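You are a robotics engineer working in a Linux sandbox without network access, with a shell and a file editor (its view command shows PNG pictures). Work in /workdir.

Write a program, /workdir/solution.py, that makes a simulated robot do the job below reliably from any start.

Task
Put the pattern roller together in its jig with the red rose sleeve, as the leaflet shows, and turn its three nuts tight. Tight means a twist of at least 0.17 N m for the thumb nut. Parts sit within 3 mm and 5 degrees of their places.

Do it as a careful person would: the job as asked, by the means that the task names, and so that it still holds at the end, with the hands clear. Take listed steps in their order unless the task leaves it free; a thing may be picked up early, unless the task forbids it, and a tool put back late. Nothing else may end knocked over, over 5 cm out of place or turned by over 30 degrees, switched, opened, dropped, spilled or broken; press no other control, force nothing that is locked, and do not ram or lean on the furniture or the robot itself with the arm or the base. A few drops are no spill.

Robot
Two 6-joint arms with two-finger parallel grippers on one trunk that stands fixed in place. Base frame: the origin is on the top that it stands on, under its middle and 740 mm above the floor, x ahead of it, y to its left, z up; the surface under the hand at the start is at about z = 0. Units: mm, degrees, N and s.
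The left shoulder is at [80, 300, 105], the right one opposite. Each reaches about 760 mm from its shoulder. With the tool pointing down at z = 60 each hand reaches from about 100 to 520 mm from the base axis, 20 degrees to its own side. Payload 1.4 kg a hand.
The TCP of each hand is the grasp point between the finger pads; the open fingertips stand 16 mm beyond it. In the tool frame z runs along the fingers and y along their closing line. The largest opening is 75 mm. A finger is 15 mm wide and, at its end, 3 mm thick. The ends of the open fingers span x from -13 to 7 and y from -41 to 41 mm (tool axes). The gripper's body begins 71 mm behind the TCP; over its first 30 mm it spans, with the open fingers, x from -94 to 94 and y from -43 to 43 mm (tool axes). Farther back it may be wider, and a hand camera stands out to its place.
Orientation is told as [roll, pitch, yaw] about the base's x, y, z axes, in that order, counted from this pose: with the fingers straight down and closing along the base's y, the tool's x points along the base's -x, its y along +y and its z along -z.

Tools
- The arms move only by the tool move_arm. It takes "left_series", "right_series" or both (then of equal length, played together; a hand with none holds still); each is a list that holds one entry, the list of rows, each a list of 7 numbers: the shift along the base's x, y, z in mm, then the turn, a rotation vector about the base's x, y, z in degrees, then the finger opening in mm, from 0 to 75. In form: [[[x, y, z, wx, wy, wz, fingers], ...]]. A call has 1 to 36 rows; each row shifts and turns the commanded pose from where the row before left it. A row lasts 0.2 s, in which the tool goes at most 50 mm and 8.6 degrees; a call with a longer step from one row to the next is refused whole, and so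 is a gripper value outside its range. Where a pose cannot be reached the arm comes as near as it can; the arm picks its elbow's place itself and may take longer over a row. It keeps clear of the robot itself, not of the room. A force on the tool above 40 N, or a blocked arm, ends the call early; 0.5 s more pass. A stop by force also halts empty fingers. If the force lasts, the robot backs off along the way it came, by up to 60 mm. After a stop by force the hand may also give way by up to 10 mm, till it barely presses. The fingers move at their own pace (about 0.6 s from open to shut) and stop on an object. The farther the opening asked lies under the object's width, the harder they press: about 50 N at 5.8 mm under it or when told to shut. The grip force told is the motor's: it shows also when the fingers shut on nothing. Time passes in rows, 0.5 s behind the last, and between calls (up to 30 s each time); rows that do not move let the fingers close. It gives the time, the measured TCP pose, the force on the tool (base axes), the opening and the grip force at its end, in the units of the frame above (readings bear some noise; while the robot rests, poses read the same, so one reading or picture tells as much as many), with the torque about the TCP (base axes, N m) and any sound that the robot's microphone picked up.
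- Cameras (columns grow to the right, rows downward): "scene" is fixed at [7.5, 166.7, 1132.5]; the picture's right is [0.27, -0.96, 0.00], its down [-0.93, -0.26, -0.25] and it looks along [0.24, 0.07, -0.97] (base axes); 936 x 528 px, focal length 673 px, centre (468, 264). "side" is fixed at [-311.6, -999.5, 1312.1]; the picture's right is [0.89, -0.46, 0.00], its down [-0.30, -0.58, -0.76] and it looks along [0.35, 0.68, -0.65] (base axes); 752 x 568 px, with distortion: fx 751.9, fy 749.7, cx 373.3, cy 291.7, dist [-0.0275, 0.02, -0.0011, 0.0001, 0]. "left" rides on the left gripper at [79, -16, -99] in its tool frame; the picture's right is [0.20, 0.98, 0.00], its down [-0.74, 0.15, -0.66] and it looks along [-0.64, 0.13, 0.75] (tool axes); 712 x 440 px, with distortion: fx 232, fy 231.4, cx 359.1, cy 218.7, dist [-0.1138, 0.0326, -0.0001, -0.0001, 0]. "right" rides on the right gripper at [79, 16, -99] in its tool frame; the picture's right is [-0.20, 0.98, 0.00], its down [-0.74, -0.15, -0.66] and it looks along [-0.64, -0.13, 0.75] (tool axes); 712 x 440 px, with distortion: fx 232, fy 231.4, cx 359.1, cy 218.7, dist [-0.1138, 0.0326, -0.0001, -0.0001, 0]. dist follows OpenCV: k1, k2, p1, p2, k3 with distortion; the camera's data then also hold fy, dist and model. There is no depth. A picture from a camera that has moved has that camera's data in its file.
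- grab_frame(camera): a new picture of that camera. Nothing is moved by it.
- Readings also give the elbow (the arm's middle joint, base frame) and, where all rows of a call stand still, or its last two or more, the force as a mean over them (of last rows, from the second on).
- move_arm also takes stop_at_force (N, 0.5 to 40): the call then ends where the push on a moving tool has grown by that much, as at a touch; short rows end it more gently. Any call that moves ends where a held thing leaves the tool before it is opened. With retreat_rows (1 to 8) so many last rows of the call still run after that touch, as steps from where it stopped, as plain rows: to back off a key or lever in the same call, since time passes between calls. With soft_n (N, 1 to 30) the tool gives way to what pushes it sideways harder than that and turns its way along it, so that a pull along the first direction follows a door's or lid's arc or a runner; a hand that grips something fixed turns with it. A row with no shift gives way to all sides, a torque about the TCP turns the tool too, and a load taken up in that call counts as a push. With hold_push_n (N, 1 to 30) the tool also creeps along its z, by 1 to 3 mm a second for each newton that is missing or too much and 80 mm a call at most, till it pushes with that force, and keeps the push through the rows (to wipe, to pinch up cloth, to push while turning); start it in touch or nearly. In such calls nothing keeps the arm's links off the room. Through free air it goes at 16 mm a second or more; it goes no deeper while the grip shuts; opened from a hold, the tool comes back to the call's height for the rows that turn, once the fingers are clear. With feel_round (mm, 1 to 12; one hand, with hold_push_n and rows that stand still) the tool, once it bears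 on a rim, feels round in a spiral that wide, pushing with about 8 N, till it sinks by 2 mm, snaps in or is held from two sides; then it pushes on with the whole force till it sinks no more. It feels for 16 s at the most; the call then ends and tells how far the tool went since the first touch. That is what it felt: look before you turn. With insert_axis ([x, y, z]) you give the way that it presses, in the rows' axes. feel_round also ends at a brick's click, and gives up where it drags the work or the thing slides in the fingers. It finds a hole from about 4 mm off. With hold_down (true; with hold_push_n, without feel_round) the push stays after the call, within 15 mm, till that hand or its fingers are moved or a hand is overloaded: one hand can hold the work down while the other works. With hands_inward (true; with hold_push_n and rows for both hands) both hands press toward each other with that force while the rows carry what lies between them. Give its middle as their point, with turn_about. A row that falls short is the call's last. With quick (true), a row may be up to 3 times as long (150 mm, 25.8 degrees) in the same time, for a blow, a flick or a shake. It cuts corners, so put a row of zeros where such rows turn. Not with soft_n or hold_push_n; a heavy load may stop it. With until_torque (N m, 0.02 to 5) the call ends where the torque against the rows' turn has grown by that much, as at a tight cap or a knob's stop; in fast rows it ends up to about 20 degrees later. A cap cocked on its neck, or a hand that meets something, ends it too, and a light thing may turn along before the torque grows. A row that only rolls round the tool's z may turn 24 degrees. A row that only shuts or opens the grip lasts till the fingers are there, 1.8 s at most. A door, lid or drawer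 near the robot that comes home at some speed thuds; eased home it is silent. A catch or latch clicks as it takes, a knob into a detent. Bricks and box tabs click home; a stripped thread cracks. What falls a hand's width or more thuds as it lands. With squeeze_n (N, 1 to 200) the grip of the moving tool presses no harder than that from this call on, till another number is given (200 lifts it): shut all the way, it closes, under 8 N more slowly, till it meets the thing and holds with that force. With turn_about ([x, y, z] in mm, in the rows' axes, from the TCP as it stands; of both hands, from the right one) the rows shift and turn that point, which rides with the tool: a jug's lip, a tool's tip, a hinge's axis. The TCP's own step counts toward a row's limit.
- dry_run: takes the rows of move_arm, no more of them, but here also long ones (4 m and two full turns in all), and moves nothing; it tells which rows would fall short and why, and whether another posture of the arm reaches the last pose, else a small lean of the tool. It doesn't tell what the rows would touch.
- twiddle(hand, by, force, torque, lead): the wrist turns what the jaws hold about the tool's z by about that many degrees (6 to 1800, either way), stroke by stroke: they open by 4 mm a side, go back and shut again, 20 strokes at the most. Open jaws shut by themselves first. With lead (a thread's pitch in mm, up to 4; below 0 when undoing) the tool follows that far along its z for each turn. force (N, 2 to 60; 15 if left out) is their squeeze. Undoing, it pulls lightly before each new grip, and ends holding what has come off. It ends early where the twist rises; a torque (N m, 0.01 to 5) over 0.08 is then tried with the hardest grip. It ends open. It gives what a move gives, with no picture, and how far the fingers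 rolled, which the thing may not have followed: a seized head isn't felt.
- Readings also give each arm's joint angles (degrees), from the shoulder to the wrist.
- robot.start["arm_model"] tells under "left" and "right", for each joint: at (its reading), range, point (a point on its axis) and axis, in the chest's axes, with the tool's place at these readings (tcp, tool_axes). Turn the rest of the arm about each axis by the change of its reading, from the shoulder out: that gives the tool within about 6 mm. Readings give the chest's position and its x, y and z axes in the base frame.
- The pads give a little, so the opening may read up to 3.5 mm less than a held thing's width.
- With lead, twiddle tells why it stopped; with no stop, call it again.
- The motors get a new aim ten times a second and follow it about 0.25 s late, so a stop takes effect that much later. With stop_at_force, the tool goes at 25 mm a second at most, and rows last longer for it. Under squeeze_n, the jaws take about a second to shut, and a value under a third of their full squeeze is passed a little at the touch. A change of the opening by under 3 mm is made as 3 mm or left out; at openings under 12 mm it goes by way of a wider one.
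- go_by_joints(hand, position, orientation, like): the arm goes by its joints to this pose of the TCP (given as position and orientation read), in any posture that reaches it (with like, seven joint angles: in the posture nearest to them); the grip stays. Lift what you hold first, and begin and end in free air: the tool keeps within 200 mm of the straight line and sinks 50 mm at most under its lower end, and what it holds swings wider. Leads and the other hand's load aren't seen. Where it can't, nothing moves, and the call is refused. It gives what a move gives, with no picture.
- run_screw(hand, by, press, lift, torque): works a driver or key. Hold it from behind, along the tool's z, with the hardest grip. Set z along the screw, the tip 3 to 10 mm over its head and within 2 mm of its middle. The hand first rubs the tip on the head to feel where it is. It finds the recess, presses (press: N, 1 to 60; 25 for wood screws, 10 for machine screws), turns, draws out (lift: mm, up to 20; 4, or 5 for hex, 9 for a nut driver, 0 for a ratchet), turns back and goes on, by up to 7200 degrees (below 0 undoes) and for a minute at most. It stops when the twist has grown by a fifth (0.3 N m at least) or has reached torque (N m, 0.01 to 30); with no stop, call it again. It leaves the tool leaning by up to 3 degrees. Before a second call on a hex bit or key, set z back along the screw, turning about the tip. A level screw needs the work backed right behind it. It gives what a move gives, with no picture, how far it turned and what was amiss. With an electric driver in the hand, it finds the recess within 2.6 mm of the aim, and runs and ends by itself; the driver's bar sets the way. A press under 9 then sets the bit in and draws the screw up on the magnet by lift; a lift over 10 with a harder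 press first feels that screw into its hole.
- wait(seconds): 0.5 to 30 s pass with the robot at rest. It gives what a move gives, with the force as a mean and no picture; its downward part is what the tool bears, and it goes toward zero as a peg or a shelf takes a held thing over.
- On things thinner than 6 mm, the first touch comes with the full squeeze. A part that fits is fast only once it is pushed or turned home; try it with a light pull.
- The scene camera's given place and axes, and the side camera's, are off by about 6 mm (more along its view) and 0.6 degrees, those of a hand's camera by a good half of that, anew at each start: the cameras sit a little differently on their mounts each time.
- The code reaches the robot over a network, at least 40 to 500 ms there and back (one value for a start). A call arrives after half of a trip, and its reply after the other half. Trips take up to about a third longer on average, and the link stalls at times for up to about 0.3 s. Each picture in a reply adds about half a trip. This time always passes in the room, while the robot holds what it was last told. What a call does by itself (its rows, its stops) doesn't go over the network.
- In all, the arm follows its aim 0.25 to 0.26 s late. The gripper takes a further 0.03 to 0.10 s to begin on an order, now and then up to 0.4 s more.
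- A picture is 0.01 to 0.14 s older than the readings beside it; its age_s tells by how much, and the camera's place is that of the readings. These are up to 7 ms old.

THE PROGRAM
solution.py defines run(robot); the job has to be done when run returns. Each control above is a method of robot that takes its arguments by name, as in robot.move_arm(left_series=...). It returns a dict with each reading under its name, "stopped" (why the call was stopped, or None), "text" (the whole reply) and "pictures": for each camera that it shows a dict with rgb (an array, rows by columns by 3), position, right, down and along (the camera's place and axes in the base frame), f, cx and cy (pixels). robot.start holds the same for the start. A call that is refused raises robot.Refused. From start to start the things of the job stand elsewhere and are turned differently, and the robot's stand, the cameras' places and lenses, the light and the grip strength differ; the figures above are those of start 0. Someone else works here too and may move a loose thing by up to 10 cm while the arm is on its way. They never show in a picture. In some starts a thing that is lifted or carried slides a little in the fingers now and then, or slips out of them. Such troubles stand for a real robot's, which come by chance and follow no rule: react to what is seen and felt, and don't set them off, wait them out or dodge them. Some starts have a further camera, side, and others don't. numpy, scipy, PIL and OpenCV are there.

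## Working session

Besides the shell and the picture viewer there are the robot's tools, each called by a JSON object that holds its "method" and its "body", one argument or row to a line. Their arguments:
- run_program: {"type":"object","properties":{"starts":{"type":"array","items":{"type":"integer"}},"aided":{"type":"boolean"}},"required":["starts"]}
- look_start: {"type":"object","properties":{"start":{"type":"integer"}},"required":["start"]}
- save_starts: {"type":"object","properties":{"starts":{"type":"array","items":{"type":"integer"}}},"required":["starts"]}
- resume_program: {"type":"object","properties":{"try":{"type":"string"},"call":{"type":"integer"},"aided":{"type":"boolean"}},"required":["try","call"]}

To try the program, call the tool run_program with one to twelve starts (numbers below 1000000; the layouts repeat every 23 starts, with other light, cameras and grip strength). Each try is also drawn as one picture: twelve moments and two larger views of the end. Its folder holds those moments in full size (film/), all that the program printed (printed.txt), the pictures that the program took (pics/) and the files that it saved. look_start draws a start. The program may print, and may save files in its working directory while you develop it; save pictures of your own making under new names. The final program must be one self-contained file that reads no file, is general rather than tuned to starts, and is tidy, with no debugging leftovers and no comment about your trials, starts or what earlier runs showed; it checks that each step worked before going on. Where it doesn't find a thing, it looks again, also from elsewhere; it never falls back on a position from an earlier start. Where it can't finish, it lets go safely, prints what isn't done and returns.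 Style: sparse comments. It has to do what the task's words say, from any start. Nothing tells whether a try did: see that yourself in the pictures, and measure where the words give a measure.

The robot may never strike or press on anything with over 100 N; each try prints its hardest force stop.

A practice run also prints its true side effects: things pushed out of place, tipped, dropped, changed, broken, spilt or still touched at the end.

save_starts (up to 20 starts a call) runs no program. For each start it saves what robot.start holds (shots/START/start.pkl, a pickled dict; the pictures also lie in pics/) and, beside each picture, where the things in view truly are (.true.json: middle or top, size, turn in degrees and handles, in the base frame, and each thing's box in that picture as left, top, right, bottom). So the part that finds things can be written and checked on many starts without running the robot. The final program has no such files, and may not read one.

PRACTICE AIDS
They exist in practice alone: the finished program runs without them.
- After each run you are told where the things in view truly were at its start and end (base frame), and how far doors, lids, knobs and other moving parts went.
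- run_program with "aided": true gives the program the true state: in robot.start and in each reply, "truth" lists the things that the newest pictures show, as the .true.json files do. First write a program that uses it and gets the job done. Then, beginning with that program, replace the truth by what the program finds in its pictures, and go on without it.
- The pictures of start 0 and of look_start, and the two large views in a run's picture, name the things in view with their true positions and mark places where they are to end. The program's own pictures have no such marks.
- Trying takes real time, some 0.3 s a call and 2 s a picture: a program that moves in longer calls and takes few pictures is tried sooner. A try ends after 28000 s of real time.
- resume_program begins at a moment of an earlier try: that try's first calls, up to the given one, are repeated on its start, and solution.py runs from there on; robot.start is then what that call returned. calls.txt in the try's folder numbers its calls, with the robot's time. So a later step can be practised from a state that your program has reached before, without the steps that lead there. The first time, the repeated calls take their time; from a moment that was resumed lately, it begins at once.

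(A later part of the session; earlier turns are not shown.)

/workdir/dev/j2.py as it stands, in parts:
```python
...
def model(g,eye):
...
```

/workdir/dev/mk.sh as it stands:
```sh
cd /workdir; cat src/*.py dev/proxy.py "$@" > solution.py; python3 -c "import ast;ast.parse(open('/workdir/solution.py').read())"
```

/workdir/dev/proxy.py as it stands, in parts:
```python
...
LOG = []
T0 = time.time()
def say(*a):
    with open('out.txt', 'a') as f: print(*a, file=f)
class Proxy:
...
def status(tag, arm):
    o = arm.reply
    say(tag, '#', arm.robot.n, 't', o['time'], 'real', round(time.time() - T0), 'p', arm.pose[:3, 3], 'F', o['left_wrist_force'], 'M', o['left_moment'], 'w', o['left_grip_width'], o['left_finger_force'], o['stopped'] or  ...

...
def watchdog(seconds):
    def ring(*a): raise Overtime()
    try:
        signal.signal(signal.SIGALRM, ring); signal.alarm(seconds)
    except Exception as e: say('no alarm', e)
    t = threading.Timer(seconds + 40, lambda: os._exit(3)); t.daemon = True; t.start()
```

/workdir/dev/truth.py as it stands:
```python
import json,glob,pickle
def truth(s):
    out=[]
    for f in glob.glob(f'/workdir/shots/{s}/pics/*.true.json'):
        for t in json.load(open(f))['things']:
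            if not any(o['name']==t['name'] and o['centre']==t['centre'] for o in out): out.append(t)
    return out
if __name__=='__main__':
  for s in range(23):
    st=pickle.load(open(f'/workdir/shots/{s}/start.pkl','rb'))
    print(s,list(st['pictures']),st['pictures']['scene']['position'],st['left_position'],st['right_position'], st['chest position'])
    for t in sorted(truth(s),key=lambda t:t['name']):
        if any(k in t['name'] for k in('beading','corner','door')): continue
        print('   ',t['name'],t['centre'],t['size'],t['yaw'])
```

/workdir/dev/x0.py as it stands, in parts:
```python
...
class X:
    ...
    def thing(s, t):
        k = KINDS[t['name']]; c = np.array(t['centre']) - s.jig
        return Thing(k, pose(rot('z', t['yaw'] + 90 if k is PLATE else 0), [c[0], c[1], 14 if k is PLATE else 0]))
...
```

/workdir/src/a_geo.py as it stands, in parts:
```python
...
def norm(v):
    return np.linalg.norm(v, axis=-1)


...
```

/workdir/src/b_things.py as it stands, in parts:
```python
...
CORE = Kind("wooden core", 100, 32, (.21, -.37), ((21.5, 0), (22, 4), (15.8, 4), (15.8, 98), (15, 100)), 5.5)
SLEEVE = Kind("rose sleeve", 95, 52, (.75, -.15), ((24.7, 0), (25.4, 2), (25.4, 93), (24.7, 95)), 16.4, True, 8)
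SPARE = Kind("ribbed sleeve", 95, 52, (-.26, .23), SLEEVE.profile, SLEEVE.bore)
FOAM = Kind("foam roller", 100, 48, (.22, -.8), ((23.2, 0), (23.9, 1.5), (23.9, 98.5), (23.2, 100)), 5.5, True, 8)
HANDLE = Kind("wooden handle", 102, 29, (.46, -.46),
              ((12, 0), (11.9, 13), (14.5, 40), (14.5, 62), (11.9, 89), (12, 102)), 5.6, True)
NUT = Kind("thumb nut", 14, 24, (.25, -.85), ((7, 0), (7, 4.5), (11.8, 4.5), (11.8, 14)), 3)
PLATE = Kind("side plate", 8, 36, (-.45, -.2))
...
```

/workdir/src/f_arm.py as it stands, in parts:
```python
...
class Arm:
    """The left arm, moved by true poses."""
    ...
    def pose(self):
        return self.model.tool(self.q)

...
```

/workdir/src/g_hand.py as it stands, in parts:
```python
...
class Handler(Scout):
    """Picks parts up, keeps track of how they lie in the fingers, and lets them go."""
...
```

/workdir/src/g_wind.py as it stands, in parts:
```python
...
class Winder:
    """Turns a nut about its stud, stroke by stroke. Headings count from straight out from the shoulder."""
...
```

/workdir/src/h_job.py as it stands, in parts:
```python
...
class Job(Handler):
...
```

```bash
cd /workdir; cat > dev/w0.py <<'E'
KINDS = {k.name: k for k in (CORE, SLEEVE, SPARE, FOAM, HANDLE, NUT, PLATE)}
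_look = Arm.look
def look(a):
    v = _look(a); LOG[-1].update(camera=v.camera, tool=a.pose, width=a.width, tag='look', q=a.q)
    if JOB and JOB[0].held: LOG[-1].update(held=JOB[0].held.kind.name, hold=JOB[0].hold)
    if JOB: LOG[-1].update(things=[(t.kind.name, t.pose.copy(), t.mounted) for t in JOB[0].things])
    return v
Arm.look = look
JOB = []; JIG = [np.zeros(3)]
def true(s, thing=None):
    name = thing.kind.name if thing else NUT.name; at = thing.middle if thing else s.centre
    r = [(np.array(t['centre']) - JIG[0], t['yaw'], t['tilt']) for t in s.arm.robot.truth or [] if t['name'] == name]
    return 'T{} {:.0f} {:.0f}'.format(*min(r, key=lambda t: norm(t[0] - at))) if r else ''
Handler.true = Winder.true = true
def mark(s):
    n = s.arm.robot.n
    pickle.dump(dict(frame=s.model.given_frame, x=s.model.x, things=[(t.kind.name, t.pose, t.mounted) for t in s.things], clutter=s.clutter, opening=s.arm.opening,
                     offset=s.arm.camera_offset, undone=s.undone, jig=JIG[0], lookouts=s.lookouts, lens=s.lens.__dict__), open(f'mark{n}.pkl', 'wb'))
    say('MARK', n, len(s.undone), 't', s.arm.reply['time'], 'real', round(time.time() - T0), 'cpu', round(time.process_time()))
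Job.mark = mark
_init = Job.__init__
def init(s, robot): _init(s, robot); JOB.append(s)
Job.__init__ = init
_run = run
def run(robot):
    watchdog(LIMIT); robot = Proxy(robot)
    for t in robot.start.get('truth') or []:
        if t['name'] == 'roller frame': JIG[0] = np.array(t['centre'][:2] + [0.])
    try: _run(robot)
    except BaseException:
        import traceback; say(traceback.format_exc()[-900:])
    say('END', JOB[0].undone, JOB[0].arm.reply['time'], round(time.time() - T0))
    pickle.dump([o if o.get('tag') == 'look' else {k: v for k, v in o.items() if k != 'pictures'} for o in LOG], open('log.pkl', 'wb')); pickle.dump({}, open('state.pkl', 'wb'))
LIMIT = 1500
E
sed -i "s/o\['stopped'\] or '', extra(o) or '')/(o['stopped'] or '')[:75])/" dev/proxy.py
cat > dev/o.sh <<'E'
grep -v '^cal\|^views\|^   hue\|^   rated\|^   holes\|^ jig' /workdir/runs/$1/out.txt | sed 's/array//g; s/  */ /g; s/\[ /[/g; s/ \]/]/g; s/\. / /g; s/\.\]/]/g; s/ real [0-9]* p/ p/; s/ M \[[^]]*\]//; s/ (left hand)//; s/stopped in //; s/the force on the tool changed.*/force/; s/the torque grew.*/torque/' | cut -c1-${2:-150}
E
sh dev/mk.sh dev/w0.py; mkdir -p /tmp/f; cd /tmp/f; rm -f out.txt; timeout 100 python3 /workdir/dev/fake.py 0 90; tail -5 out.txt
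```

```text
Stopped: can't find the jig.
Not done: wooden core on the frame, rose sleeve on the frame, foam roller on the frame, wooden handle on the frame, side plate on the frame, thumb nut on the frame, thumb nut on the frame, thumb nut on the frame, thumb nut tight, thumb nut tight, thumb nut tight.
 jig [318. 496.  17.] 36 0.06 [320.7 498.7   2. ]
 jig [198. 494.  17.] 65 0.12 [206.6 497.    1.8]
 jig [196. 448.  17.] 41 0.12 [195.3 437.1  -3.7]
 jig [140. 504.  17.] 52 0.1 [145.2 504.6  -3. ]
END ['wooden core on the frame', 'rose sleeve on the frame', 'foam roller on the frame', 'wooden handle on the frame', 'side plate on the frame', 'thumb nut on the frame', 'thumb nut on the frame', 'thumb nut on the frame', 'thumb nut tight', 'thumb nut tight', 'thumb nut tight'] 9.399999999999999 2
```

{"method": "run_program", "body": {
  "starts": [27,25,38,45,28],
  "aided": true
}}

```text
start 27: the program ran to its end; ended at 1067 s after 695 calls; force stops 0; side effects: none; picture: runs/019_start27/film.png
truly, at the start (base frame, mm): wooden core middle [241.0, 373.0, 50.0], turned -121.0 degrees; rose sleeve middle [317.0, 568.0, 48.0], turned -143.0 degrees; foam roller middle [148.0, 583.0, 50.0], turned -41.0 degrees; wooden handle middle [195.0, 300.0, 51.0], turned 109.0 degrees; side plate middle [411.0, 218.0, 18.0], turned -86.0 degrees; thumb nut middle [296.0, 267.0, 7.0], turned -102.0 degrees; thumb nut middle [203.0, 227.0, 7.0], turned 18.0 degrees; thumb nut middle [449.0, 410.0, 7.0], turned 106.0 degrees; plate rest middle [411.0, 218.0, 7.0], turned -86.0 degrees; roller frame middle [325.0, 400.0, 74.0], turned -90.0 degrees; door leaflet middle [614.0, -290.0, 133.0], turned -90.0 degrees; corner rose middle [385.0, 100.0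, 10.0], turned -87.0 degrees; corner rose middle [450.0, 100.0, 10.0], turned -92.0 degrees; roller leaflet middle [607.0, 413.0, 133.0], turned -90.0 degrees; short beading strip middle [275.0, 95.0, 8.0], turned -91.0 degrees; long beading strip middle [345.0, -68.0, 8.0], turned 0.0 degrees
truly, at the end (base frame, mm): wooden core middle [325.0, 466.0, 67.0], turned -105.0 degrees; rose sleeve middle [325.0, 466.0, 69.0], turned -159.0 degrees; foam roller middle [326.0, 416.0, 67.0], turned -41.0 degrees; wooden handle middle [324.0, 332.0, 68.0], turned 83.0 degrees; side plate middle [325.0, 400.0, 123.0], turned -91.0 degrees; thumb nut middle [324.0, 333.0, 134.0], turned -35.0 degrees; thumb nut middle [326.0, 467.0, 134.0], turned -8.0 degrees; thumb nut middle [325.0, 416.0, 134.0], turned 44.0 degrees; door leaflet middle [614.0, -290.0, 133.0], turned -90.0 degrees; roller frame middle [325.0, 400.0, 74.0], turned -91.0 degrees; long beading strip middle [345.0, -68.0, 8.0], turned 0.0 degrees; roller leaflet middle [607.0, 413.0, 133.0], turned -90.0 degrees; knob holder middle [435.0, -575.0, 13.0], turned -90.0 degrees; long beading strip middle [345.0, -20.0, 8.0], turned 2.0 degrees; cork block middle [285.0, -575.0, 20.0], turned 2.0 degrees; ribbed sleeve middle [395.0, 670.0, 48.0], turned 0.0 degrees
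The roller is together and its nuts are tight.

start 25: the program ran to its end; ended at 1142 s after 4978 calls; force stops 0; side effects: none; picture: runs/019_start25/film.png
truly, at the start (base frame, mm): wooden core middle [347.0, 583.0, 50.0], turned 4.0 degrees; rose sleeve middle [223.0, 530.0, 48.0], turned -150.0 degrees; foam roller middle [425.0, 527.0, 50.0], turned 133.0 degrees; wooden handle middle [219.0, 130.0, 14.0], turned -19.0 degrees; side plate middle [422.0, 259.0, 18.0], turned -75.0 degrees; thumb nut middle [110.0, 369.0, 7.0], turned 150.0 degrees; thumb nut middle [225.0, 272.0, 7.0], turned -122.0 degrees; thumb nut middle [448.0, 441.0, 7.0], turned 18.0 degrees; door leaflet middle [614.0, -290.0, 133.0], turned -90.0 degrees; roller frame middle [325.0, 400.0, 74.0], turned -90.0 degrees; long beading strip middle [345.0, -68.0, 8.0], turned 0.0 degrees; ribbed sleeve middle [395.0, 670.0, 48.0], turned 0.0 degrees; knob holder middle [435.0, -575.0, 13.0], turned -90.0 degrees; long beading strip middle [345.0, -20.0, 8.0], turned 2.0 degrees; cork block middle [285.0, -575.0, 20.0], turned 2.0 degrees; corner rose middle [385.0, 38.0, 10.0], turned -94.0 degrees
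truly, at the end (base frame, mm): wooden core middle [325.0, 466.0, 67.0], turned -1.0 degrees; rose sleeve middle [324.0, 466.0, 69.0], turned -165.0 degrees; foam roller middle [326.0, 416.0, 67.0], turned 153.0 degrees; wooden handle middle [326.0, 332.0, 68.0], turned -100.0 degrees; side plate middle [326.0, 400.0, 123.0], turned -90.0 degrees; thumb nut middle [110.0, 369.0, 7.0], turned 150.0 degrees; thumb nut middle [325.0, 466.0, 140.0], turned 17.0 degrees; thumb nut middle [325.0, 416.0, 140.0], turned 34.0 degrees; door leaflet middle [614.0, -290.0, 133.0], turned -90.0 degrees; long beading strip middle [345.0, -68.0, 8.0], turned 0.0 degrees; knob holder middle [435.0, -575.0, 13.0], turned -90.0 degrees; long beading strip middle [345.0, -20.0, 8.0], turned 2.0 degrees; cork block middle [285.0, -575.0, 20.0], turned 2.0 degrees; roller frame middle [325.0, 399.0, 74.0], turned -90.0 degrees; corner rose middle [385.0, 38.0, 10.0], turned -94.0 degrees; corner rose middle [450.0, 38.0, 10.0], turned -85.0 degrees

start 38: the program ran to its end; ended at 1180 s after 746 calls; force stops 0; side effects: none; picture: runs/019_start38/film.png
truly, at the start (base frame, mm): wooden core middle [384.0, 488.0, 50.0], turned 2.0 degrees; rose sleeve middle [267.0, 689.0, 48.0], turned -52.0 degrees; foam roller middle [409.0, 411.0, 50.0], turned 179.0 degrees; wooden handle middle [239.0, 455.0, 51.0], turned -152.0 degrees; side plate middle [436.0, 166.0, 18.0], turned -89.0 degrees; thumb nut middle [234.0, 258.0, 7.0], turned -36.0 degrees; thumb nut middle [295.0, 108.0, 7.0], turned 7.0 degrees; thumb nut middle [391.0, 313.0, 7.0], turned 36.0 degrees; roller frame middle [325.0, 350.0, 74.0], turned -90.0 degrees; plate rest middle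 [436.0, 166.0, 7.0], turned -89.0 degrees; door leaflet middle [614.0, -340.0, 133.0], turned -90.0 degrees; roller leaflet middle [614.0, 350.0, 133.0], turned -90.0 degrees; long beading strip middle [345.0, -118.0, 8.0], turned 0.0 degrees; long beading strip middle [345.0, -70.0, 8.0], turned 2.0 degrees; corner rose middle [385.0, 50.0, 10.0], turned -87.0 degrees; corner rose middle [450.0, 50.0, 10.0], turned -92.0 degrees
truly, at the end (base frame, mm): wooden core middle [326.0, 417.0, 67.0], turned 31.0 degrees; rose sleeve middle [327.0, 418.0, 69.0], turned -104.0 degrees; foam roller middle [325.0, 367.0, 67.0], turned -124.0 degrees; wooden handle middle [325.0, 283.0, 68.0], turned 160.0 degrees; side plate middle [325.0, 350.0, 123.0], turned -91.0 degrees; thumb nut middle [324.0, 284.0, 134.0], turned -43.0 degrees; thumb nut middle [326.0, 418.0, 134.0], turned 116.0 degrees; thumb nut middle [325.0, 367.0, 134.0], turned 110.0 degrees; door leaflet middle [614.0, -340.0, 133.0], turned -90.0 degrees; plate rest middle [436.0, 166.0, 7.0], turned -89.0 degrees; roller frame middle [325.0, 351.0, 74.0], turned -91.0 degrees; long beading strip middle [345.0, -118.0, 8.0], turned 0.0 degrees; corner rose middle [385.0, 50.0, 10.0], turned -87.0 degrees; long beading strip middle [345.0, -70.0, 8.0], turned 2.0 degrees; corner rose middle [450.0, 50.0, 10.0], turned -92.0 degrees; short beading strip middle [275.0, 45.0, 8.0], turned -91.0 degrees
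The roller is together and its nuts are tight.

start 45: the program ran to its end; ended at 821 s after 930 calls; force stops 0; side effects: none; picture: runs/019_start45/film.png
truly, at the start (base frame, mm): wooden core middle [292.0, 631.0, 50.0], turned 177.0 degrees; rose sleeve middle [179.0, 421.0, 48.0], turned -1.0 degrees; foam roller middle [222.0, 597.0, 50.0], turned 106.0 degrees; wooden handle middle [197.0, 308.0, 51.0], turned 89.0 degrees; side plate middle [443.0, 338.0, 18.0], turned -92.0 degrees; thumb nut middle [254.0, 449.0, 7.0], turned 92.0 degrees; thumb nut middle [269.0, 138.0, 7.0], turned -72.0 degrees; thumb nut middle [262.0, 319.0, 7.0], turned -31.0 degrees; plate rest middle [443.0, 338.0, 7.0], turned -92.0 degrees; roller frame middle [325.0, 400.0, 74.0], turned -90.0 degrees; door leaflet middle [614.0, -290.0, 133.0], turned -90.0 degrees; corner rose middle [385.0, 100.0, 10.0], turned -87.0 degrees; roller leaflet middle [595.0, 428.0, 133.0], turned -91.0 degrees; corner rose middle [450.0, 100.0, 10.0], turned -92.0 degrees; long beading strip middle [345.0, -68.0, 8.0], turned 0.0 degrees; short beading strip middle [275.0, 95.0, 8.0], turned -91.0 degrees
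truly, at the end (base frame, mm): wooden core middle [324.0, 466.0, 67.0], turned 153.0 degrees; rose sleeve middle [323.0, 466.0, 69.0], turned -26.0 degrees; foam roller middle [324.0, 415.0, 67.0], turned 116.0 degrees; wooden handle middle [325.0, 332.0, 68.0], turned 69.0 degrees; side plate middle [325.0, 399.0, 123.0], turned -90.0 degrees; thumb nut middle [324.0, 415.0, 140.0], turned -7.0 degrees; thumb nut middle [324.0, 466.0, 140.0], turned -88.0 degrees; thumb nut middle [262.0, 319.0, 7.0], turned -31.0 degrees; roller frame middle [324.0, 399.0, 74.0], turned -90.0 degrees; door leaflet middle [614.0, -290.0, 133.0], turned -90.0 degrees; long beading strip middle [345.0, -68.0, 8.0], turned 0.0 degrees; plate rest middle [443.0, 338.0, 7.0], turned -92.0 degrees; short beading strip middle [275.0, 95.0, 8.0], turned -91.0 degrees; knob holder middle [435.0, -575.0, 13.0], turned -90.0 degrees; corner rose middle [385.0, 100.0, 10.0], turned -87.0 degrees; long beading strip middle [345.0, -20.0, 8.0], turned 2.0 degrees
Stopped: the arm stopped short.
Not done: thumb nut on the frame, thumb nut tight, thumb nut tight, thumb nut tight.

start 28: the program ran to its end; ended at 785 s after 589 calls; force stops 0; side effects: none; picture: runs/019_start28/film.png
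truly, at the start (base frame, mm): wooden core middle [406.0, 444.0, 50.0], turned -35.0 degrees; rose sleeve middle [149.0, 758.0, 48.0], turned -1.0 degrees; foam roller middle [99.0, 498.0, 50.0], turned 49.0 degrees; wooden handle middle [46.0, 168.0, 51.0], turned 115.0 degrees; side plate middle [420.0, 218.0, 18.0], turned -123.0 degrees; thumb nut middle [318.0, 191.0, 7.0], turned 129.0 degrees; thumb nut middle [467.0, 385.0, 7.0], turned 1.0 degrees; thumb nut middle [421.0, 363.0, 7.0], turned 30.0 degrees; plate rest middle [420.0, 218.0, 7.0], turned -123.0 degrees; roller frame middle [325.0, 400.0, 74.0], turned -90.0 degrees; door leaflet middle [614.0, -290.0, 133.0], turned -90.0 degrees; corner rose middle [385.0, 100.0, 10.0], turned -87.0 degrees; roller leaflet middle [614.0, 400.0, 133.0], turned -90.0 degrees; corner rose middle [450.0, 100.0, 10.0], turned -92.0 degrees; short beading strip middle [275.0, 95.0, 8.0], turned -91.0 degrees; long beading strip middle [345.0, -68.0, 8.0], turned 0.0 degrees
truly, at the end (base frame, mm): wooden core middle [324.0, 466.0, 67.0], turned -30.0 degrees; rose sleeve middle [324.0, 466.0, 69.0], turned -44.0 degrees; foam roller middle [325.0, 416.0, 67.0], turned 44.0 degrees; wooden handle middle [324.0, 334.0, 68.0], turned -154.0 degrees; side plate middle [324.0, 399.0, 123.0], turned -90.0 degrees; thumb nut middle [324.0, 467.0, 140.0], turned 145.0 degrees; thumb nut middle [324.0, 416.0, 140.0], turned -64.0 degrees; thumb nut middle [508.0, 349.0, 12.0], turned 149.0 degrees; door leaflet middle [614.0, -290.0, 133.0], turned -90.0 degrees; ribbed sleeve middle [395.0, 670.0, 48.0], turned 0.0 degrees; long beading strip middle [345.0, -68.0, 8.0], turned 0.0 degrees; roller frame middle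 [324.0, 400.0, 74.0], turned -90.0 degrees; knob holder middle [435.0, -575.0, 13.0], turned -90.0 degrees; long beading strip middle [345.0, -20.0, 8.0], turned 2.0 degrees; cork block middle [285.0, -575.0, 20.0], turned 2.0 degrees; corner rose middle [385.0, 38.0, 10.0], turned -94.0 degrees
```

```bash
cd /workdir; for s in 27 25 38 45 28; do echo == $s; grep -h 'TROUBLE\|MARK\|END\|Error\|Overtime' runs/019_start$s/out.txt | cut -c1-150 | sed 's/  */ /g' | tr '\n' ';' | sed 's/MARK/M/g'; echo; done; sh dev/o.sh 019_start27 140 | grep -v '^ next' | head -150
```

```text
== 27
M 88 10 t 126.8 real 123 cpu 8;M 137 9 t 180.0 real 180 cpu 9;M 179 8 t 229.5 real 236 cpu 10;M 232 7 t 284.7 real 303 cpu 12;M 272 6 t 324.7 real 351 cpu 13;M 322 5 t 376.1 real 404 cpu 14;M 365 4 t 419.7 real 451 cpu 14;M 416 3 t 472.0 real 501 cpu 15;M 517 2 t 681.9 real 771 cpu 16;M 608 1 t 875.5 real 1053 cpu 16;M 693 0 t 1063.0 real 1285 cpu 17;END [] 1066.9 1287;
== 25
M 632 10 t 181.0 real 239 cpu 14;M 1224 9 t 295.0 real 404 cpu 22;M 1824 8 t 408.9 real 561 cpu 28;M 2466 7 t 574.4 real 780 cpu 36;M 3060 6 t 680.2 real 968 cpu 42;M 3380 5 t 757.8 real 1055 cpu 46;M 3691 4 t 827.9 real 1142 cpu 49;TROUBLE the arm stopped short # 3973 t 872.2 T[ 0. 16. 140.] 34 0;TROUBLE no way to grip the thumb nut # 4182 t 903.6 T[ 0. 16. 140.] 34 0;TROUBLE the arm stopped short # 4541 t 1013.3 T[ 0. 16. 140.] 34 0;TROUBLE the arm stopped short # 4889 t 1099.8 T[ 0. 16. 140.] 34 0; def ring(*a): raise Overtime();<run_path>.Overtime;END ['thumb nut on the frame', 'thumb nut tight', 'thumb nut tight', 'thumb nut tight'] 1131.5 1500;
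== 38
TROUBLE the arm was stopped on its way # 85 t 129.7 T[ 0. 67. 67.] 26 0;M 105 10 t 165.8 real 147 cpu 12;M 148 9 t 239.0 real 231 cpu 14;M 193 8 t 287.7 real 290 cpu 15;M 234 7 t 334.4 real 348 cpu 17;M 270 6 t 371.4 real 385 cpu 18;TROUBLE the arm was stopped on its way # 292 t 394.5 T[-91. -92. 7.] -36 0;TROUBLE the arm was stopped on its way # 317 t 434.8 T[-91. -92. 7.] -36 0;M 376 5 t 505.3 real 496 cpu 22;TROUBLE the arm was stopped on its way # 381 t 511.1 T[ 0. 66. 140.] 137 0;M 439 4 t 588.1 real 567 cpu 24;TROUBLE the thumb nut is not where it was # 445 t 596.1 T[ 0. 16. 140.] 135 0;M 504 3 t 665.7 real 630 cpu 26;M 586 2 t 840.0 real 907 cpu 26;M 661 1 t 1004.7 real 1090 cpu 27;M 744 0 t 1176.8 real 1301 cpu 27;END [] 1179.7 1302;
== 45
M 136 10 t 140.6 real 135 cpu 13;M 238 9 t 206.3 real 208 cpu 19;M 343 8 t 279.3 real 294 cpu 26;M 442 7 t 344.4 real 372 cpu 33;M 547 6 t 406.3 real 439 cpu 39;M 642 5 t 462.3 real 491 cpu 43;M 775 4 t 561.9 real 586 cpu 47;TROUBLE no way to grip the thumb nut # 776 t 561.9 T[ -1. 15. 140.] -7 0;TROUBLE the arm stopped short # 803 t 607.9 T[ -1. 15. 140.] -7 0;TROUBLE no way to grip the thumb nut # 823 t 639.9 T[ -1. 15. 140.] -7 0;TROUBLE the arm stopped short # 851 t 687.6 T[ -1. 15. 140.] -7 0;TROUBLE the arm stopped short # 880 t 734.7 T[ -1. 15. 140.] -7 0;TROUBLE no way to grip the thumb nut # 901 t 770.2 T[ -1. 15. 140.] -7 0;TROUBLE the arm stopped short # 928 t 817.5 T[ -1. 15. 140.] -7 0;END ['thumb nut on the frame', 'thumb nut tight', 'thumb nut tight', 'thumb nut tight'] 821.0 797;
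== 28
M 68 10 t 104.2 real 106 cpu 8;TROUBLE the rose sleeve is not where it was # 73 t 112.0 T[-181. 301. 48.] 2 0;M 137 9 t 193.7 real 195 cpu 12;M 180 8 t 240.6 real 253 cpu 13;TROUBLE the wooden handle is not where it was # 186 t 248.0 T[-279. -232. 51.] 115 0;M 279 7 t 342.1 real 375 cpu 18;M 318 6 t 380.6 real 415 cpu 19;M 355 5 t 417.7 real 455 cpu 19;TROUBLE the arm was stopped on its way # 375 t 437.9 T[ -1. 67. 140.] 145 0;M 437 4 t 520.9 real 541 cpu 25;TROUBLE can't find the thumb nut # 437 t 520.9 T[ -1. 16. 140.] -64 0;TROUBLE can't find the thumb nut # 464 t 569.7 T[ -1. 16. 140.] -64 0;TROUBLE can't find the thumb nut # 492 t 620.4 T[ -1. 16. 140.] -64 0;TROUBLE can't find the thumb nut # 519 t 664.8 T[ -1. 16. 140.] -64 0;TROUBLE can't find the thumb nut # 546 t 713.8 T[ -1. 16. 140.] -64 0;TROUBLE the thumb nut is not where it was # 570 t 753.7 T[ -1. 16. 140.] -64 0;IndexError: list index out of range;END ['thumb nut on the frame', 'thumb nut tight', 'thumb nut tight', 'thumb nut tight'] 784.8 765;
survey 15 sl[-8 168 48]/0 sl[70 268 48]/0 ro[-178 182 50]/0 co[-84 -26 50]/0 ha[-130 -98 51]/0 pl[87 -181 18]/0 nu[-121 -172 7]/0 nu[-30 -13
take wooden core [-84 -26 0] grip [0 0 86] 20 None 48 [-23.4 -28.1 133.5 52.5 89.2 -3.2] # 48 t 68.1
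 check 133 168 0.79 [1.4 0.3 -1 -0 -0 0] T[-84 -27 50] -121 0
 hold 107 [86 86] [-0.2 0.9 -0.9 0.6 -0 -0.2] mid [-83.3 -24.3 49.7] 0.6 w 29.5 T[-84 -26 50] -121 1
 hold 100 [81 81] [0.1 0 0.1 0 0.2 -0] mid [-84.1 -25.8 105.1] 0.2 w 29.5 T[-86 -27 106] -120 1
 present [-32.2 3.3 75.9 78.2 91.8 2.6] 7.0 # 64
 hold 99 [82 82] [0.2 -0 -0.1 0.1 0.1 -0] mid [-0.4 67.2 208.6] 0.4 w 29.4 T[-2 65 209] -105 0
 frame 255 0.89 [0.6 1.8 0.1 -0.1 -0 0.1]
 hold 101 [84 84] [-0.1 0.1 0.1 -0.1 -0 0] mid [0.4 68.4 192.7] 0.1 w 29.4 T[-1 67 193] -105 1
 frame 246 0.89 [0.5 1.5 0 -0.1 -0 0.1]
 hold 103 [85 82] [-0 0.1 -0 -0.1 -0 0] mid [0 68.5 171.9] 0.4 w 29.4 T[-2 67 172] -105 0
 hold 101 [84 76] [0 0 -0.2 -0.1 -0.1 0] mid [0.1 68.8 160.3] 0.1 w 29.4 T[-1 67 160] -105 0
 hold 94 [77 77] [0.1 -0.1 -0.6 0.3 0.9 -0.1] mid [0.9 68.5 68.7] 0.7 w 29.4 T[0 67 68] -105 1
 placed 124 170 0.73 [1.5 2.1 -0.5 0 0 0] T[1 67 67] -105 0 # 88 t 126.8
MARK 88 10 t 126.8 real 123 cpu 8
take rose sleeve [-8 168 0] grip [0 0 81] 20 None 68 [-47 12.1 100.1 45.1 91.7 2.7] # 99 t 126.8
 check 134 164 0.82 [2.2 2.5 -1.8 -0 -0 0] T[-8 168 48] -143 0
 hold 85 [77 54] [-3.5 0 0.4 0.7 -1.1 -0.2] mid [-4.8 173 46.2] 1.3 w 48.6 T[-8 168 48] -143 0
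 hold 84 [77 62] [-0.2 -0.1 0.2 0.2 -0 -0.1] mid [-5.7 174.5 103.2] 1.2 w 48.6 T[-9 169 105] -143 0
 present [-31.8 3.4 77.1 78.4 92.2 2.9] 8.9 # 116
 hold 82 [74 74] [3.2 0 -2.3 -0.2 0.9 0.1] mid [-2.4 65 207.2] 1.1 w 48.6 T[-5 62 208] -158 1
 frame 182 0.95 [0.3 1.7 0.1 -0 -0.1 0.2]
 hold 82 [75 75] [0.2 -0.3 -0.3 0.2 -0.2 -0.1] mid [-0.6 68.4 190.5] 0.2 w 48.6 T[-3 66 191] -158 1
 frame 173 0.91 [0.8 1.2 0.1 -0.1 0 0.1]
 hold 78 [72 72] [-0.2 0.3 0.1 -0.2 -0 0.1] mid [-0 67.1 168.3] 0.4 w 48.6 T[-2 65 169] -158 1
 hold 94 [83 83] [-0.4 0.2 -0 -0.5 -0.4 0.2] mid [1.2 68.3 155] 0.8 w 51.0 T[-1 66 155] -158 1
 hold 98 [86 86] [-0.1 -0.1 0.2 -0.1 0.1 0] mid [0.6 68.9 68.8] 0.2 w 51.0 T[-1 66 69] -158 0
 placed 121 163 0.74 [0.8 2.1 -1.9 0 0 0] T[-1 66 69] -158 0 # 137 t 180.0
MARK 137 9 t 180.0 real 180 cpu 9
take foam roller [-178 182 0] grip [0 0 86] 26 None 64 [-75 -9.2 121.7 38.5 88.6 -4.8] # 148 t 180.0
 check 114 160 0.71 [2.3 2.1 -0.4 0 0 -0] T[-177 183 50] -41 0
 hold 95 [80 76] [-0.9 1.6 0.7 0 0.6 -0] mid [-176.9 186.2 49.1] 0.7 w 46.9 T[-178 183 50] -41 0
 hold 90 [76 76] [0.2 0.3 -0.1 -0.2 0.1 0.1] mid [-176.1 186 104.5] 0.5 w 46.9 T[-177 183 105] -41 0
 present [-17.9 -3 82.4 81.1 110.9 48.9] 7.9 # 160
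 hold 93 [78 78] [-0.2 -0.1 0.2 0.1 -0 -0] mid [-0.2 16.1 208.9] 0.1 w 46.9 T[0 12 210] -41 1
 frame 114 1.0 [-0.1 0.6 0.3 0 -0 -0.1]
 hold 92 [77 77] [-0 0.1 0.1 -0 0 0] mid [-0.4 17.1 192.8] 0.1 w 46.9 T[0 13 194] -41 1
 frame 116 1.0 [-0.3 1 0.4 0.1 0 -0.1]
 hold 92 [77 77] [-0.2 -0.3 0.1 0 -0.1 -0] mid [-1.2 17.4 172.9] 0.1 w 46.9 T[-1 13 174] -41 1
 hold 98 [83 83] [-1.4 0.3 0.7 -0.2 -1 0.1] mid [0.1 18.1 161.7] 1.1 w 46.9 T[0 14 163] -41 2
 hold 100 [71 85] [0.8 -0.6 -2.4 -0.1 -0.6 0] mid [-0.1 17.3 67.9] 1.2 w 46.8 T[0 16 67] -40 1
 placed 102 160 0.64 [0.2 1.1 -0.4 0 0 0] T[0 16 67] -40 0 # 179 t 229.5
MARK 179 8 t 229.5 real 236 cpu 10
take wooden handle [-130 -98 0] grip [0 0 64] 20 None 45 [3.1 -42.9 143.9 60.1 100.8 31.6] # 193 t 229.5
 check 124 140 0.89 [1.7 0.2 -0.9 0 -0 0] T[-130 -100 51] 109 0
 hold 72 [93 71] [0.1 1 -0.8 0.1 0.9 -0] mid [-128.5 -96.8 50.8] 1.1 w 27.7 T[-130 -99 51] 109 1
 hold 70 [90 90] [-0.1 -0.2 0.2 0.2 0.2 -0.1] mid [-128.1 -97.4 129.2] 1.3 w 27.7 T[-131 -99 130] 109 1
 present [-7 -9.6 93.6 72.8 89.7 -1.8] 12.5 # 210
 hold 64 [84 84] [0.6 0.5 -0.4 -0.2 0 0.1] mid [-1 -66.8 209.9] 0.3 w 27.7 T[-3 -68 209] 84 1
 frame 310 0.97 [0.3 0.3 0.2 -0 -0 -0.1]
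 hold 71 [92 92] [-0.3 0.2 0 -0.1 -0.1 0.1] mid [-0.2 -66.7 193.1] 0.3 w 27.7 T[-2 -68 193] 84 1
 frame 303 0.96 [0.1 0.7 0.1 0 -0 0]
 hold 68 [88 88] [-0.1 -0.2 -0.1 0 -0.1 -0] mid [-1.3 -65.7 174.2] 0.5 w 27.7 T[-3 -67 174] 83 1
 hold 67 [87 87] [0.1 0.1 0.1 -0 0.2 0] mid [0.7 -66 161.2] 0.2 w 27.7 T[-1 -67 161] 83 1
 hold 65 [84 79] [-0.2 -0.3 0.3 0.2 0.3 -0.1] mid [0.5 -66.8 68.8] 0.1 w 27.7 T[-1 -67 69] 84 1
 placed 117 141 0.83 [0.1 0.8 -0.2 0 0 -0] T[0 -68 68] 84 0 # 232 t 284.7
MARK 232 7 t 284.7 real 303 cpu 12
take side plate [87 -180.8 13.8] grip [0 -20 6] 0 None 52 [9.6 20.4 104.5 52.9 89.9 103.6] # 243 t 284.7
 check 200 200 1.0 [-2.2 1.2 0.6 0 0 -0.1] T[86 -182 18] -86 0
 hold 79 [88 88] [-1.9 1.2 -0.6 0 0.5 0.2] mid [83.6 -177.6 18.8] 0.5 w 35.1 T[85 -181 18] -87 0
 hold 89 [100 100] [0.8 -0.2 -0.4 -0.1 -0.4 0.2] mid [84.4 -181.4 63.3] 0.3 w 35.1 T[86 -182 62] -87 0
 present [-25.5 3.3 95.2 79.5 90.4 64.9] 6.6 # 255
 hold 87 [97 97] [0.1 -0 -0.2 0 0.2 -0.1] mid [0.6 -0.6 163.1] 0.4 w 35.1 T[1 -1 162] -90 0
 frame 170 1.0 [-0.1 -0.5 -0.1 0 -0 -0.3]
 hold 85 [95 95] [0 0 -0 -0 0 -0.1] mid [-0.8 -0.5 146.9] 0.2 w 35.1 T[0 -2 146] -90 0
 frame 162 1.0 [-0.5 0.7 -0.1 0.1 0 -0]
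 hold 83 [95 95] [0 -0.1 -0.5 -0.1 -0.1 0] mid [-0.2 0.9 136.2] 0.5 w 35.1 T[0 1 135] -90 0
 stop # 267 t 320.1 p [-0.3 -18.9 125] F [0.0, 0.3, 0.2] w 35.1 57.0 row 5: force
 stop # 268 t 321.3 p [0 -20.3 125.1] F [2.2, 1.2, 0.9] w 35.1 56.8 row 1: force
 hold 79 [88 88] [-0 0.1 0.5 -0.2 0.4 -0.1] mid [-0.6 -0.2 124.2] 0.4 w 35.1 T[0 -1 123] -90 0
 placed 181 200 0.91 [-0.7 0.9 0.8 0 0 -0.2] T[0 -1 123] -90 0 # 272 t 324.7
MARK 272 6 t 324.7 real 351 cpu 13
take thumb nut [-120.9 -172.5 -0.2] grip [0 0 19] 0 None 40 [25.5 -11.5 139 50.4 89.6 10.6] # 280 t 324.7
 check 79 85 0.93 [-1.6 0.6 0.3 0 0 -0] T[-122 -173 7] 18 0
 hold 39 [95 90] [0 0.6 -0.1 -0 -1 -0] mid [-122.5 -171.2 7.2] 0.9 w 22.7 T[-122 -173 7] 18 0
 hold 38 [95 80] [-0.3 0.1 0.4 -0.1 -0.3 -0] mid [-121.4 -171.5 44.2] 1.3 w 22.7 T[-121 -173 44] 18 0
 present [-32.3 19.3 72.7 86.9 90.7 -2] 8.5 # 295
 hold 39 [100 100] [-0.2 0.2 0.4 -0.1 -0.1 -0] mid [0 67.3 165.4] 3.8 w 22.7 T[0 65 165] 63 2
 frame 166 0.91 [0.5 1.6 0.6 0 -0.4 -0.2]
 hold 39 [100 95] [-0.2 0.1 0.3 -0.1 -0.2 -0] mid [1.2 69.3 149.9] 0.2 w 22.7 T[0 68 150] 62 1
 frame 129 0.92 [0.5 0.5 1 -0.2 -0.4 -0.3]
 hold 39 [100 100] [-0 -0 0.1 -0 0 -0] mid [0.6 68 150.4] 0.1 w 22.7 T[0 67 150] 63 1
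 frame 128 0.9 [0.7 0.4 1 -0.1 -0.4 -0.3]
 stop # 317 t 371.4 p [1.2 66.3 153.4] F [-2.3, -0.7, -2.4] w 22.7 57.0 row 6: force
 stop # 318 t 372.8 p [0.6 67.2 153.3] F [0.8, 0.5, 2.0] w 22.7 56.4 row 2: force
 perch [0.7 68.2 133.4]
 hold 40 [100 100] [-0.1 0.1 0.1 -0.1 -0.6 -0] mid [0.5 68.1 140.3] 0.6 w 22.7 T[0 67 140] 63 0
 placed 77 85 0.91 [0.7 1.2 0.4 0 0 -0] T[0 67 140] 63 0 # 322 t 376.1
MARK 322 5 t 376.1 real 404 cpu 14
take thumb nut [123.6 9.1 -0.2] grip [0 0 19] 0 None 40 [-20.5 37 79.2 61.4 90.4 44.6] # 327 t 376.1
 check 74 85 0.87 [0.2 2.4 0.2 0 0 -0] T[124 10 7] 106 0
 hold 37 [94 94] [0.3 0.6 -0.7 -0.1 -0.5 0] mid [123.3 11.5 7.5] 0.5 w 22.3 T[124 10 7] 107 0
 hold 35 [87 74] [-0.3 0.3 0.1 -0.1 -0.6 0] mid [121.3 10.2 41.1] 1.0 w 22.3 T[122 9 40] 107 0
 present [-24.2 13.8 79.9 85.2 90.2 1] 8.8 # 345
 hold 35 [87 87] [-0.2 0 0.4 -0.1 -0.1 -0] mid [0.3 15.6 165.5] 2.8 w 22.3 T[-1 14 166] 67 2
 frame 139 0.84 [0.2 1.2 1.2 -0.3 0 -0.1]
 hold 35 [87 87] [-0.1 0 0.1 -0.1 -0.1 -0] mid [-0.1 17.1 149.3] 0.1 w 22.3 T[-1 16 150] 67 1
 frame 128 0.88 [0.4 0.4 1.3 -0.3 0.1 -0.2]
 stop # 361 t 416.4 p [1.2 17.2 152.9] F [-0.7, -1.8, -0.3] w 22.3 56.5 row 5: force
 perch [-0.2 17.4 132.9]
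 hold 36 [92 82] [-0.1 -0.2 0.2 -0.1 -0.4 -0] mid [-0 17.5 139.7] 0.5 w 22.3 T[-1 16 140] 67 0
 placed 82 85 0.96 [0.5 0.9 0.3 0 0 -0] T[-1 16 140] 67 0 # 365 t 419.7
MARK 365 4 t 419.7 real 451 cpu 14
take thumb nut [-30 -131.2 -0] grip [0 0 19] 0 None 40 [18.2 -1 130 48.9 89.8 -66.7] # 371 t 419.7
 check 78 85 0.92 [0.5 -0.5 -0.1 0 0 -0] T[-29 -133 7] -102 0
 hold 36 [97 97] [0.6 0.8 -0.7 -0.1 -0.5 -0] mid [-28.8 -130.9 7.7] 0.5 w 22.3 T[-28 -133 7] -101 1
 hold 35 [94 52] [-0.3 0 0.1 -0.1 -0.4 -0] mid [-28.6 -131.9 42.9] 0.9 w 22.3 T[-28 -133 43] -101 1
 present [-6.8 8.1 86.9 83.7 90 -1.6] 8.3 # 390
 hold 34 [91 60] [-0.4 0 0.5 -0.1 -0.1 0] mid [0.3 -67.1 165.5] 1.0 w 22.3 T[0 -69 166] -11 0
 frame 128 1.0 [0.4 1.1 0.6 0.1 -0 0.2]
 hold 34 [91 78] [-0.2 0.1 0.3 -0.1 -0.1 -0] mid [1.2 -66.1 149.8] 0.2 w 22.3 T[0 -66 150] -11 1
 frame 104 1.0 [0.3 -0.3 0.6 0.1 0 -0]
 hold 35 [92 78] [-0.2 0 0.2 -0.1 -0.1 -0] mid [-0.2 -66.9 149.4] 0.1 w 22.3 T[-1 -68 150] -11 1
 frame 99 1.0 [0.3 0.7 0.7 0.2 0 0.2]
 stop # 412 t 468.7 p [0.3 -67 152.8] F [1.7, 0.0, 2.4] w 22.3 57.0 row 5: force
 perch [0.8 -66.2 132.8]
 hold 36 [97 92] [-0.1 -0 0 -0.1 -0.6 -0] mid [0.3 -66.2 139.6] 0.8 w 22.3 T[-1 -68 140] -11 0
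 placed 79 85 0.93 [0.3 0.7 0.1 0 0 -0] T[-1 -68 140] -11 0 # 416 t 472.0
MARK 416 3 t 472.0 real 501 cpu 15
 frame 81 0.9 [0.8 -0.3 0.8 -0.1 -0.1 -0.1]
 wind 120 -122 0.0
 stroke 241 False 0.06 [2.2, 1.0, 1.3] 16.8 T[0 67 140] -179 0
 stroke 483 False 0.05 [1.2, 1.5, 4.0] 16.6 T[1 67 139] -60 0
 stroke 725 False 0.04 [1.1, 1.0, 1.0] 16.4 T[0 67 138] 58 0
 stroke 967 False 0.05 [2.8, 0.7, 1.2] 16.6 T[1 67 138] 176 0
 stroke 1209 False 0.04 [-0.7, -0.9, -0.5] 16.5 T[0 67 137] -68 0
 stroke 1450 False 0.07 [1.0, 0.2, 1.3] 16.1 T[1 67 137] 49 0
 stroke 1692 False 0.03 [1.0, 0.7, 1.4] 15.0 T[0 67 136] 168 0
 stroke 1933 False 0.06 [1.3, 0.8, 3.1] 14.5 T[0 67 135] -73 0
 stroke 2175 False 0.03 [2.6, 0.4, 0.7] 15.9 T[0 67 134] 46 0
 pull [4 1 1 1] [2 1 4 2 4 0 3 5 2 11 3 9] 56.8 T[1 67 134] 16 0
 stop # 501 t 664.0 p [1.1 66.8 148.5] F [0.4, 1.1, 1.8] w 22.7 14.9 row 3: torque
 stroke 2190 True -0.06 [0.4, 1.1, 1.8] 14.9 T[0 67 134] 3 0
 pull [2 4 2 0] [12 27 16 24 34] 56.7 T[1 67 134] -8 0
 frame 85 0.86 [2.1 -0.1 1.2 0 -0.1 -0.6]
 tight 0.0 T[1 67 134] -8 0 # 517 t 681.9
MARK 517 2 t 681.9 real 771 cpu 16
 frame 110 1.0 [0.7 1.2 0.5 0.1 -0 -0.4]
 wind 122 -122 0.0
 stroke 244 False 0.01 [-0.4, -1.3, 5.9] 15.0 T[-1 -67 140] 109 0
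 stroke 487 False 0.07 [2.3, -0.8, 0.8] 16.2 T[0 -67 139] -132 0
 stroke 731 False 0.05 [1.6, -0.3, 1.5] 16.1 T[0 -67 138] -12 0
 stroke 975 False 0.03 [0.8, -0.8, -0.1] 15.7 T[0 -67 138] 108 0
 stroke 1218 False 0.04 [0.7, -0.6, 3.2] 14.3 T[-1 -66 137] -131 0
 stroke 1462 False 0.03 [2.5, -0.1, 1.6] 16.7 T[-1 -66 136] -11 0
 stroke 1705 False 0.05 [2.6, 0.0, -0.6] 15.8 T[-1 -66 136] 109 0
 stroke 1948 False 0.03 [0.2, -2.0, 2.5] 15.6 T[1 -66 135] -131 0
 stroke 2192 False 0.14 [-1.4, -0.7, -0.2] 16.3 T[0 -66 134] -10 0
 pull [2 4 5 4] [3 5 9 13 21 17 17 23 26 32] 57.0 T[-1 -66 134] -35 0
 frame 114 0.99 [0.2 2.1 0.6 0.2 -0 -0.3]
```

```bash
cd /workdir; echo == 38; sh dev/o.sh 019_start38 230 | grep -v '^ next' | grep -B4 -A2 'TROUBLE' | cut -c1-220; grep -h 'pull\|tight' runs/019_start38/out.txt | sed 's/  */ /g'; grep -h 'pull\|tight' runs/019_start27/out.txt | sed 's/  */ /g' | tail -4
```

```text
== 38
 hold 102 [84 84] [-0.6 0.8 -1 0.2 0.1 -0.1] mid [60 140.8 51] 0.2 w 29.8 T[59 139 50] 2 0
 hold 102 [84 79] [0.4 -0.1 -0.2 0.1 0.2 -0] mid [57.3 140.9 104.6] 0.4 w 29.8 T[57 138 103] 2 0
 present [-23.7 1.1 79.9 80.8 86.4 -7.2] 8.3 # 84
 stop # 85 t 129.7 p [1.2 64.9 245.4] F [1.4, 0.8, 1.1] w 0.0 41.5 row 12: the held thing left the tool; the commanded 
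TROUBLE the arm was stopped on its way # 85 t 129.7 T[0 67 67] 26 0
survey 8 co[0 67 67]/0 sl[-58 338 48]/0 sl[70 270 48]/0 ro[82 60 50]/0 ha[-86 106 51]/0 pl[111 -183 18]/0 nu[-29 -241 7]/0 nu[-91 -90 7]/0 nu[-219 222 7]/0
MARK 105 10 t 165.8 real 147 cpu 12
--
 hold 39 [100 65] [-0.3 1 -0.7 -0.1 -0.8 -0] mid [-221.6 224 8.2] 0.8 w 22.3 T[-221 222 7] 122 1
 hold 34 [89 89] [-0.3 0.2 0.1 -0.1 -0.4 -0] mid [-219.3 224.5 44.5] 1.3 w 22.3 T[-219 224 44] 122 1
 present [-30.8 12.1 83.5 87 88.3 55.4] 7.5 # 291
 stop # 292 t 394.5 p [-154.7 201.4 147] F [0.0, 0.6, 0.1] w 0.0 40.3 row 6: the held thing left the tool; the commanded p
TROUBLE the arm was stopped on its way # 292 t 394.5 T[-91 -92 7] -36 0
survey 8 co[0 67 67]/0 sl[0 67 68]/0 ro[0 16 67]/0 ha[0 -67 68]/0 pl[0 0 123]/0 sl[70 270 48]/0 nu[-127 269 7]/0 nu[-29 -241 7]/0 nu[-91 -91 7]/0
take thumb nut [-126.8 268.6 -0.1] grip [0 0 19] 0 None 40 [-65.6 30.6 90.3 60.9 89.7 0.6] # 315 t 428.4
 stop # 317 t 434.8 p [-133 265.9 96.1] F [-0.6, -1.2, -0.2] w 40.0 0.1 row 18: the arm was blocked; the commanded pose is n
TROUBLE the arm was stopped on its way # 317 t 434.8 T[-91 -92 7] -36 0
survey 8 co[0 67 67]/0 sl[0 67 68]/0 ro[0 16 67]/0 ha[0 -67 68]/0 pl[0 0 123]/0 sl[70 268 48]/0 nu[-126 268 7]/0 nu[-29 -241 7]/0 nu[-91 -91 7]/0
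take thumb nut [-29 -240.8 0.1] grip [0 0 19] 0 None 40 [37.7 21.7 103.9 56.5 88.5 -1.2] # 339 t 462.2
--
 placed 80 82 0.98 [-0.9 -0.1 0.4 0 0 -0] T[0 66 140] 137 0 # 376 t 505.3
MARK 376 5 t 505.3 real 496 cpu 22
take thumb nut [-125.6 267.6 -0.2] grip [0 0 19] 0 None 40 [-65.4 30.5 90.5 60.8 89.7 0.8] # 379 t 505.3
 stop # 381 t 511.1 p [-126.9 266.6 65.4] F [-0.9, -0.1, -0.2] w 40.1 0.0 row 18: the arm was blocked; the commanded pose is n
TROUBLE the arm was stopped on its way # 381 t 511.1 T[0 66 140] 137 0
survey 8 co[0 67 67]/0 sl[0 67 68]/0 ro[0 16 67]/0 ha[0 -67 68]/0 pl[0 0 123]/0 nu[0 67 140]/0 sl[70 268 48]/0 nu[-125 268 7]/0 nu[-91 -91 7]/0
take thumb nut [-125.1 267.8 -0.1] grip [0 0 19] 0 None 40 [-63.7 30.3 90.8 60.7 89.7 -12.5] # 402 t 546.4
--
 placed 79 83 0.95 [-1.2 1 0.4 0 0 -0] T[0 16 140] 135 0 # 439 t 588.1
MARK 439 4 t 588.1 real 567 cpu 24
take thumb nut [-91.3 -90.7 0] grip [0 0 19] 0 None 40 [20.3 -6.5 136.3 52.3 88.7 -38.5] # 441 t 588.1
 check 44 86 0.51 [2.6 -3 -0.3 0 0 0] T[-91 -92 7] -36 0
TROUBLE the thumb nut is not where it was # 445 t 596.1 T[0 16 140] 135 0
survey 8 co[0 67 67]/0 sl[0 67 68]/0 ro[0 16 67]/0 ha[0 -67 68]/0 pl[0 0 123]/0 nu[0 67 140]/0 nu[0 16 140]/0 sl[70 270 48]/0 nu[-90 -92 7]/0
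take thumb nut [-90.5 -92.3 0.1] grip [0 0 19] 0 None 40 [22.8 -8.1 137.7 52.6 88.7 -51.1] # 466 t 628.2
 pull [5. 5. 4. 1.] [10. 12. 17. 18. 27. 27.] 55.9 T[ -1. 68. 134.] 116 0
 tight 0.0 T[ 0. 68. 134.] 116 0 # 586 t 840.0
 pull [0. 5. 6. 4.] [10. 18. 15. 24. 24. 33.] 56.8 T[ -1. 17. 134.] 110 0
 tight 0.0 T[ 0. 17. 134.] 110 0 # 661 t 1004.7
 pull [5. 2. 2. 5.] [ 7. 12. 7. 12. 17. 16. 28. 22. 37.] 55.8 T[ -1. -66. 135.] -43 0
 tight 0.0 T[ -1. -66. 134.] -43 0 # 744 t 1176.8
 pull [2. 4. 5. 4.] [ 3. 5. 9. 13. 21. 17. 17. 23. 26. 32.] 57.0 T[ -1. -66. 134.] -35 0
 tight 0.0 T[ -1. -66. 134.] -35 0 # 608 t 875.5
 pull [3. 1. 2. 1.] [ 5. 4. 11. 11. 14. 17. 20. 24. 33.] 56.7 T[ 0. 16. 134.] 45 0
 tight 0.0 T[ 0. 16. 134.] 44 0 # 693 t 1063.0
```

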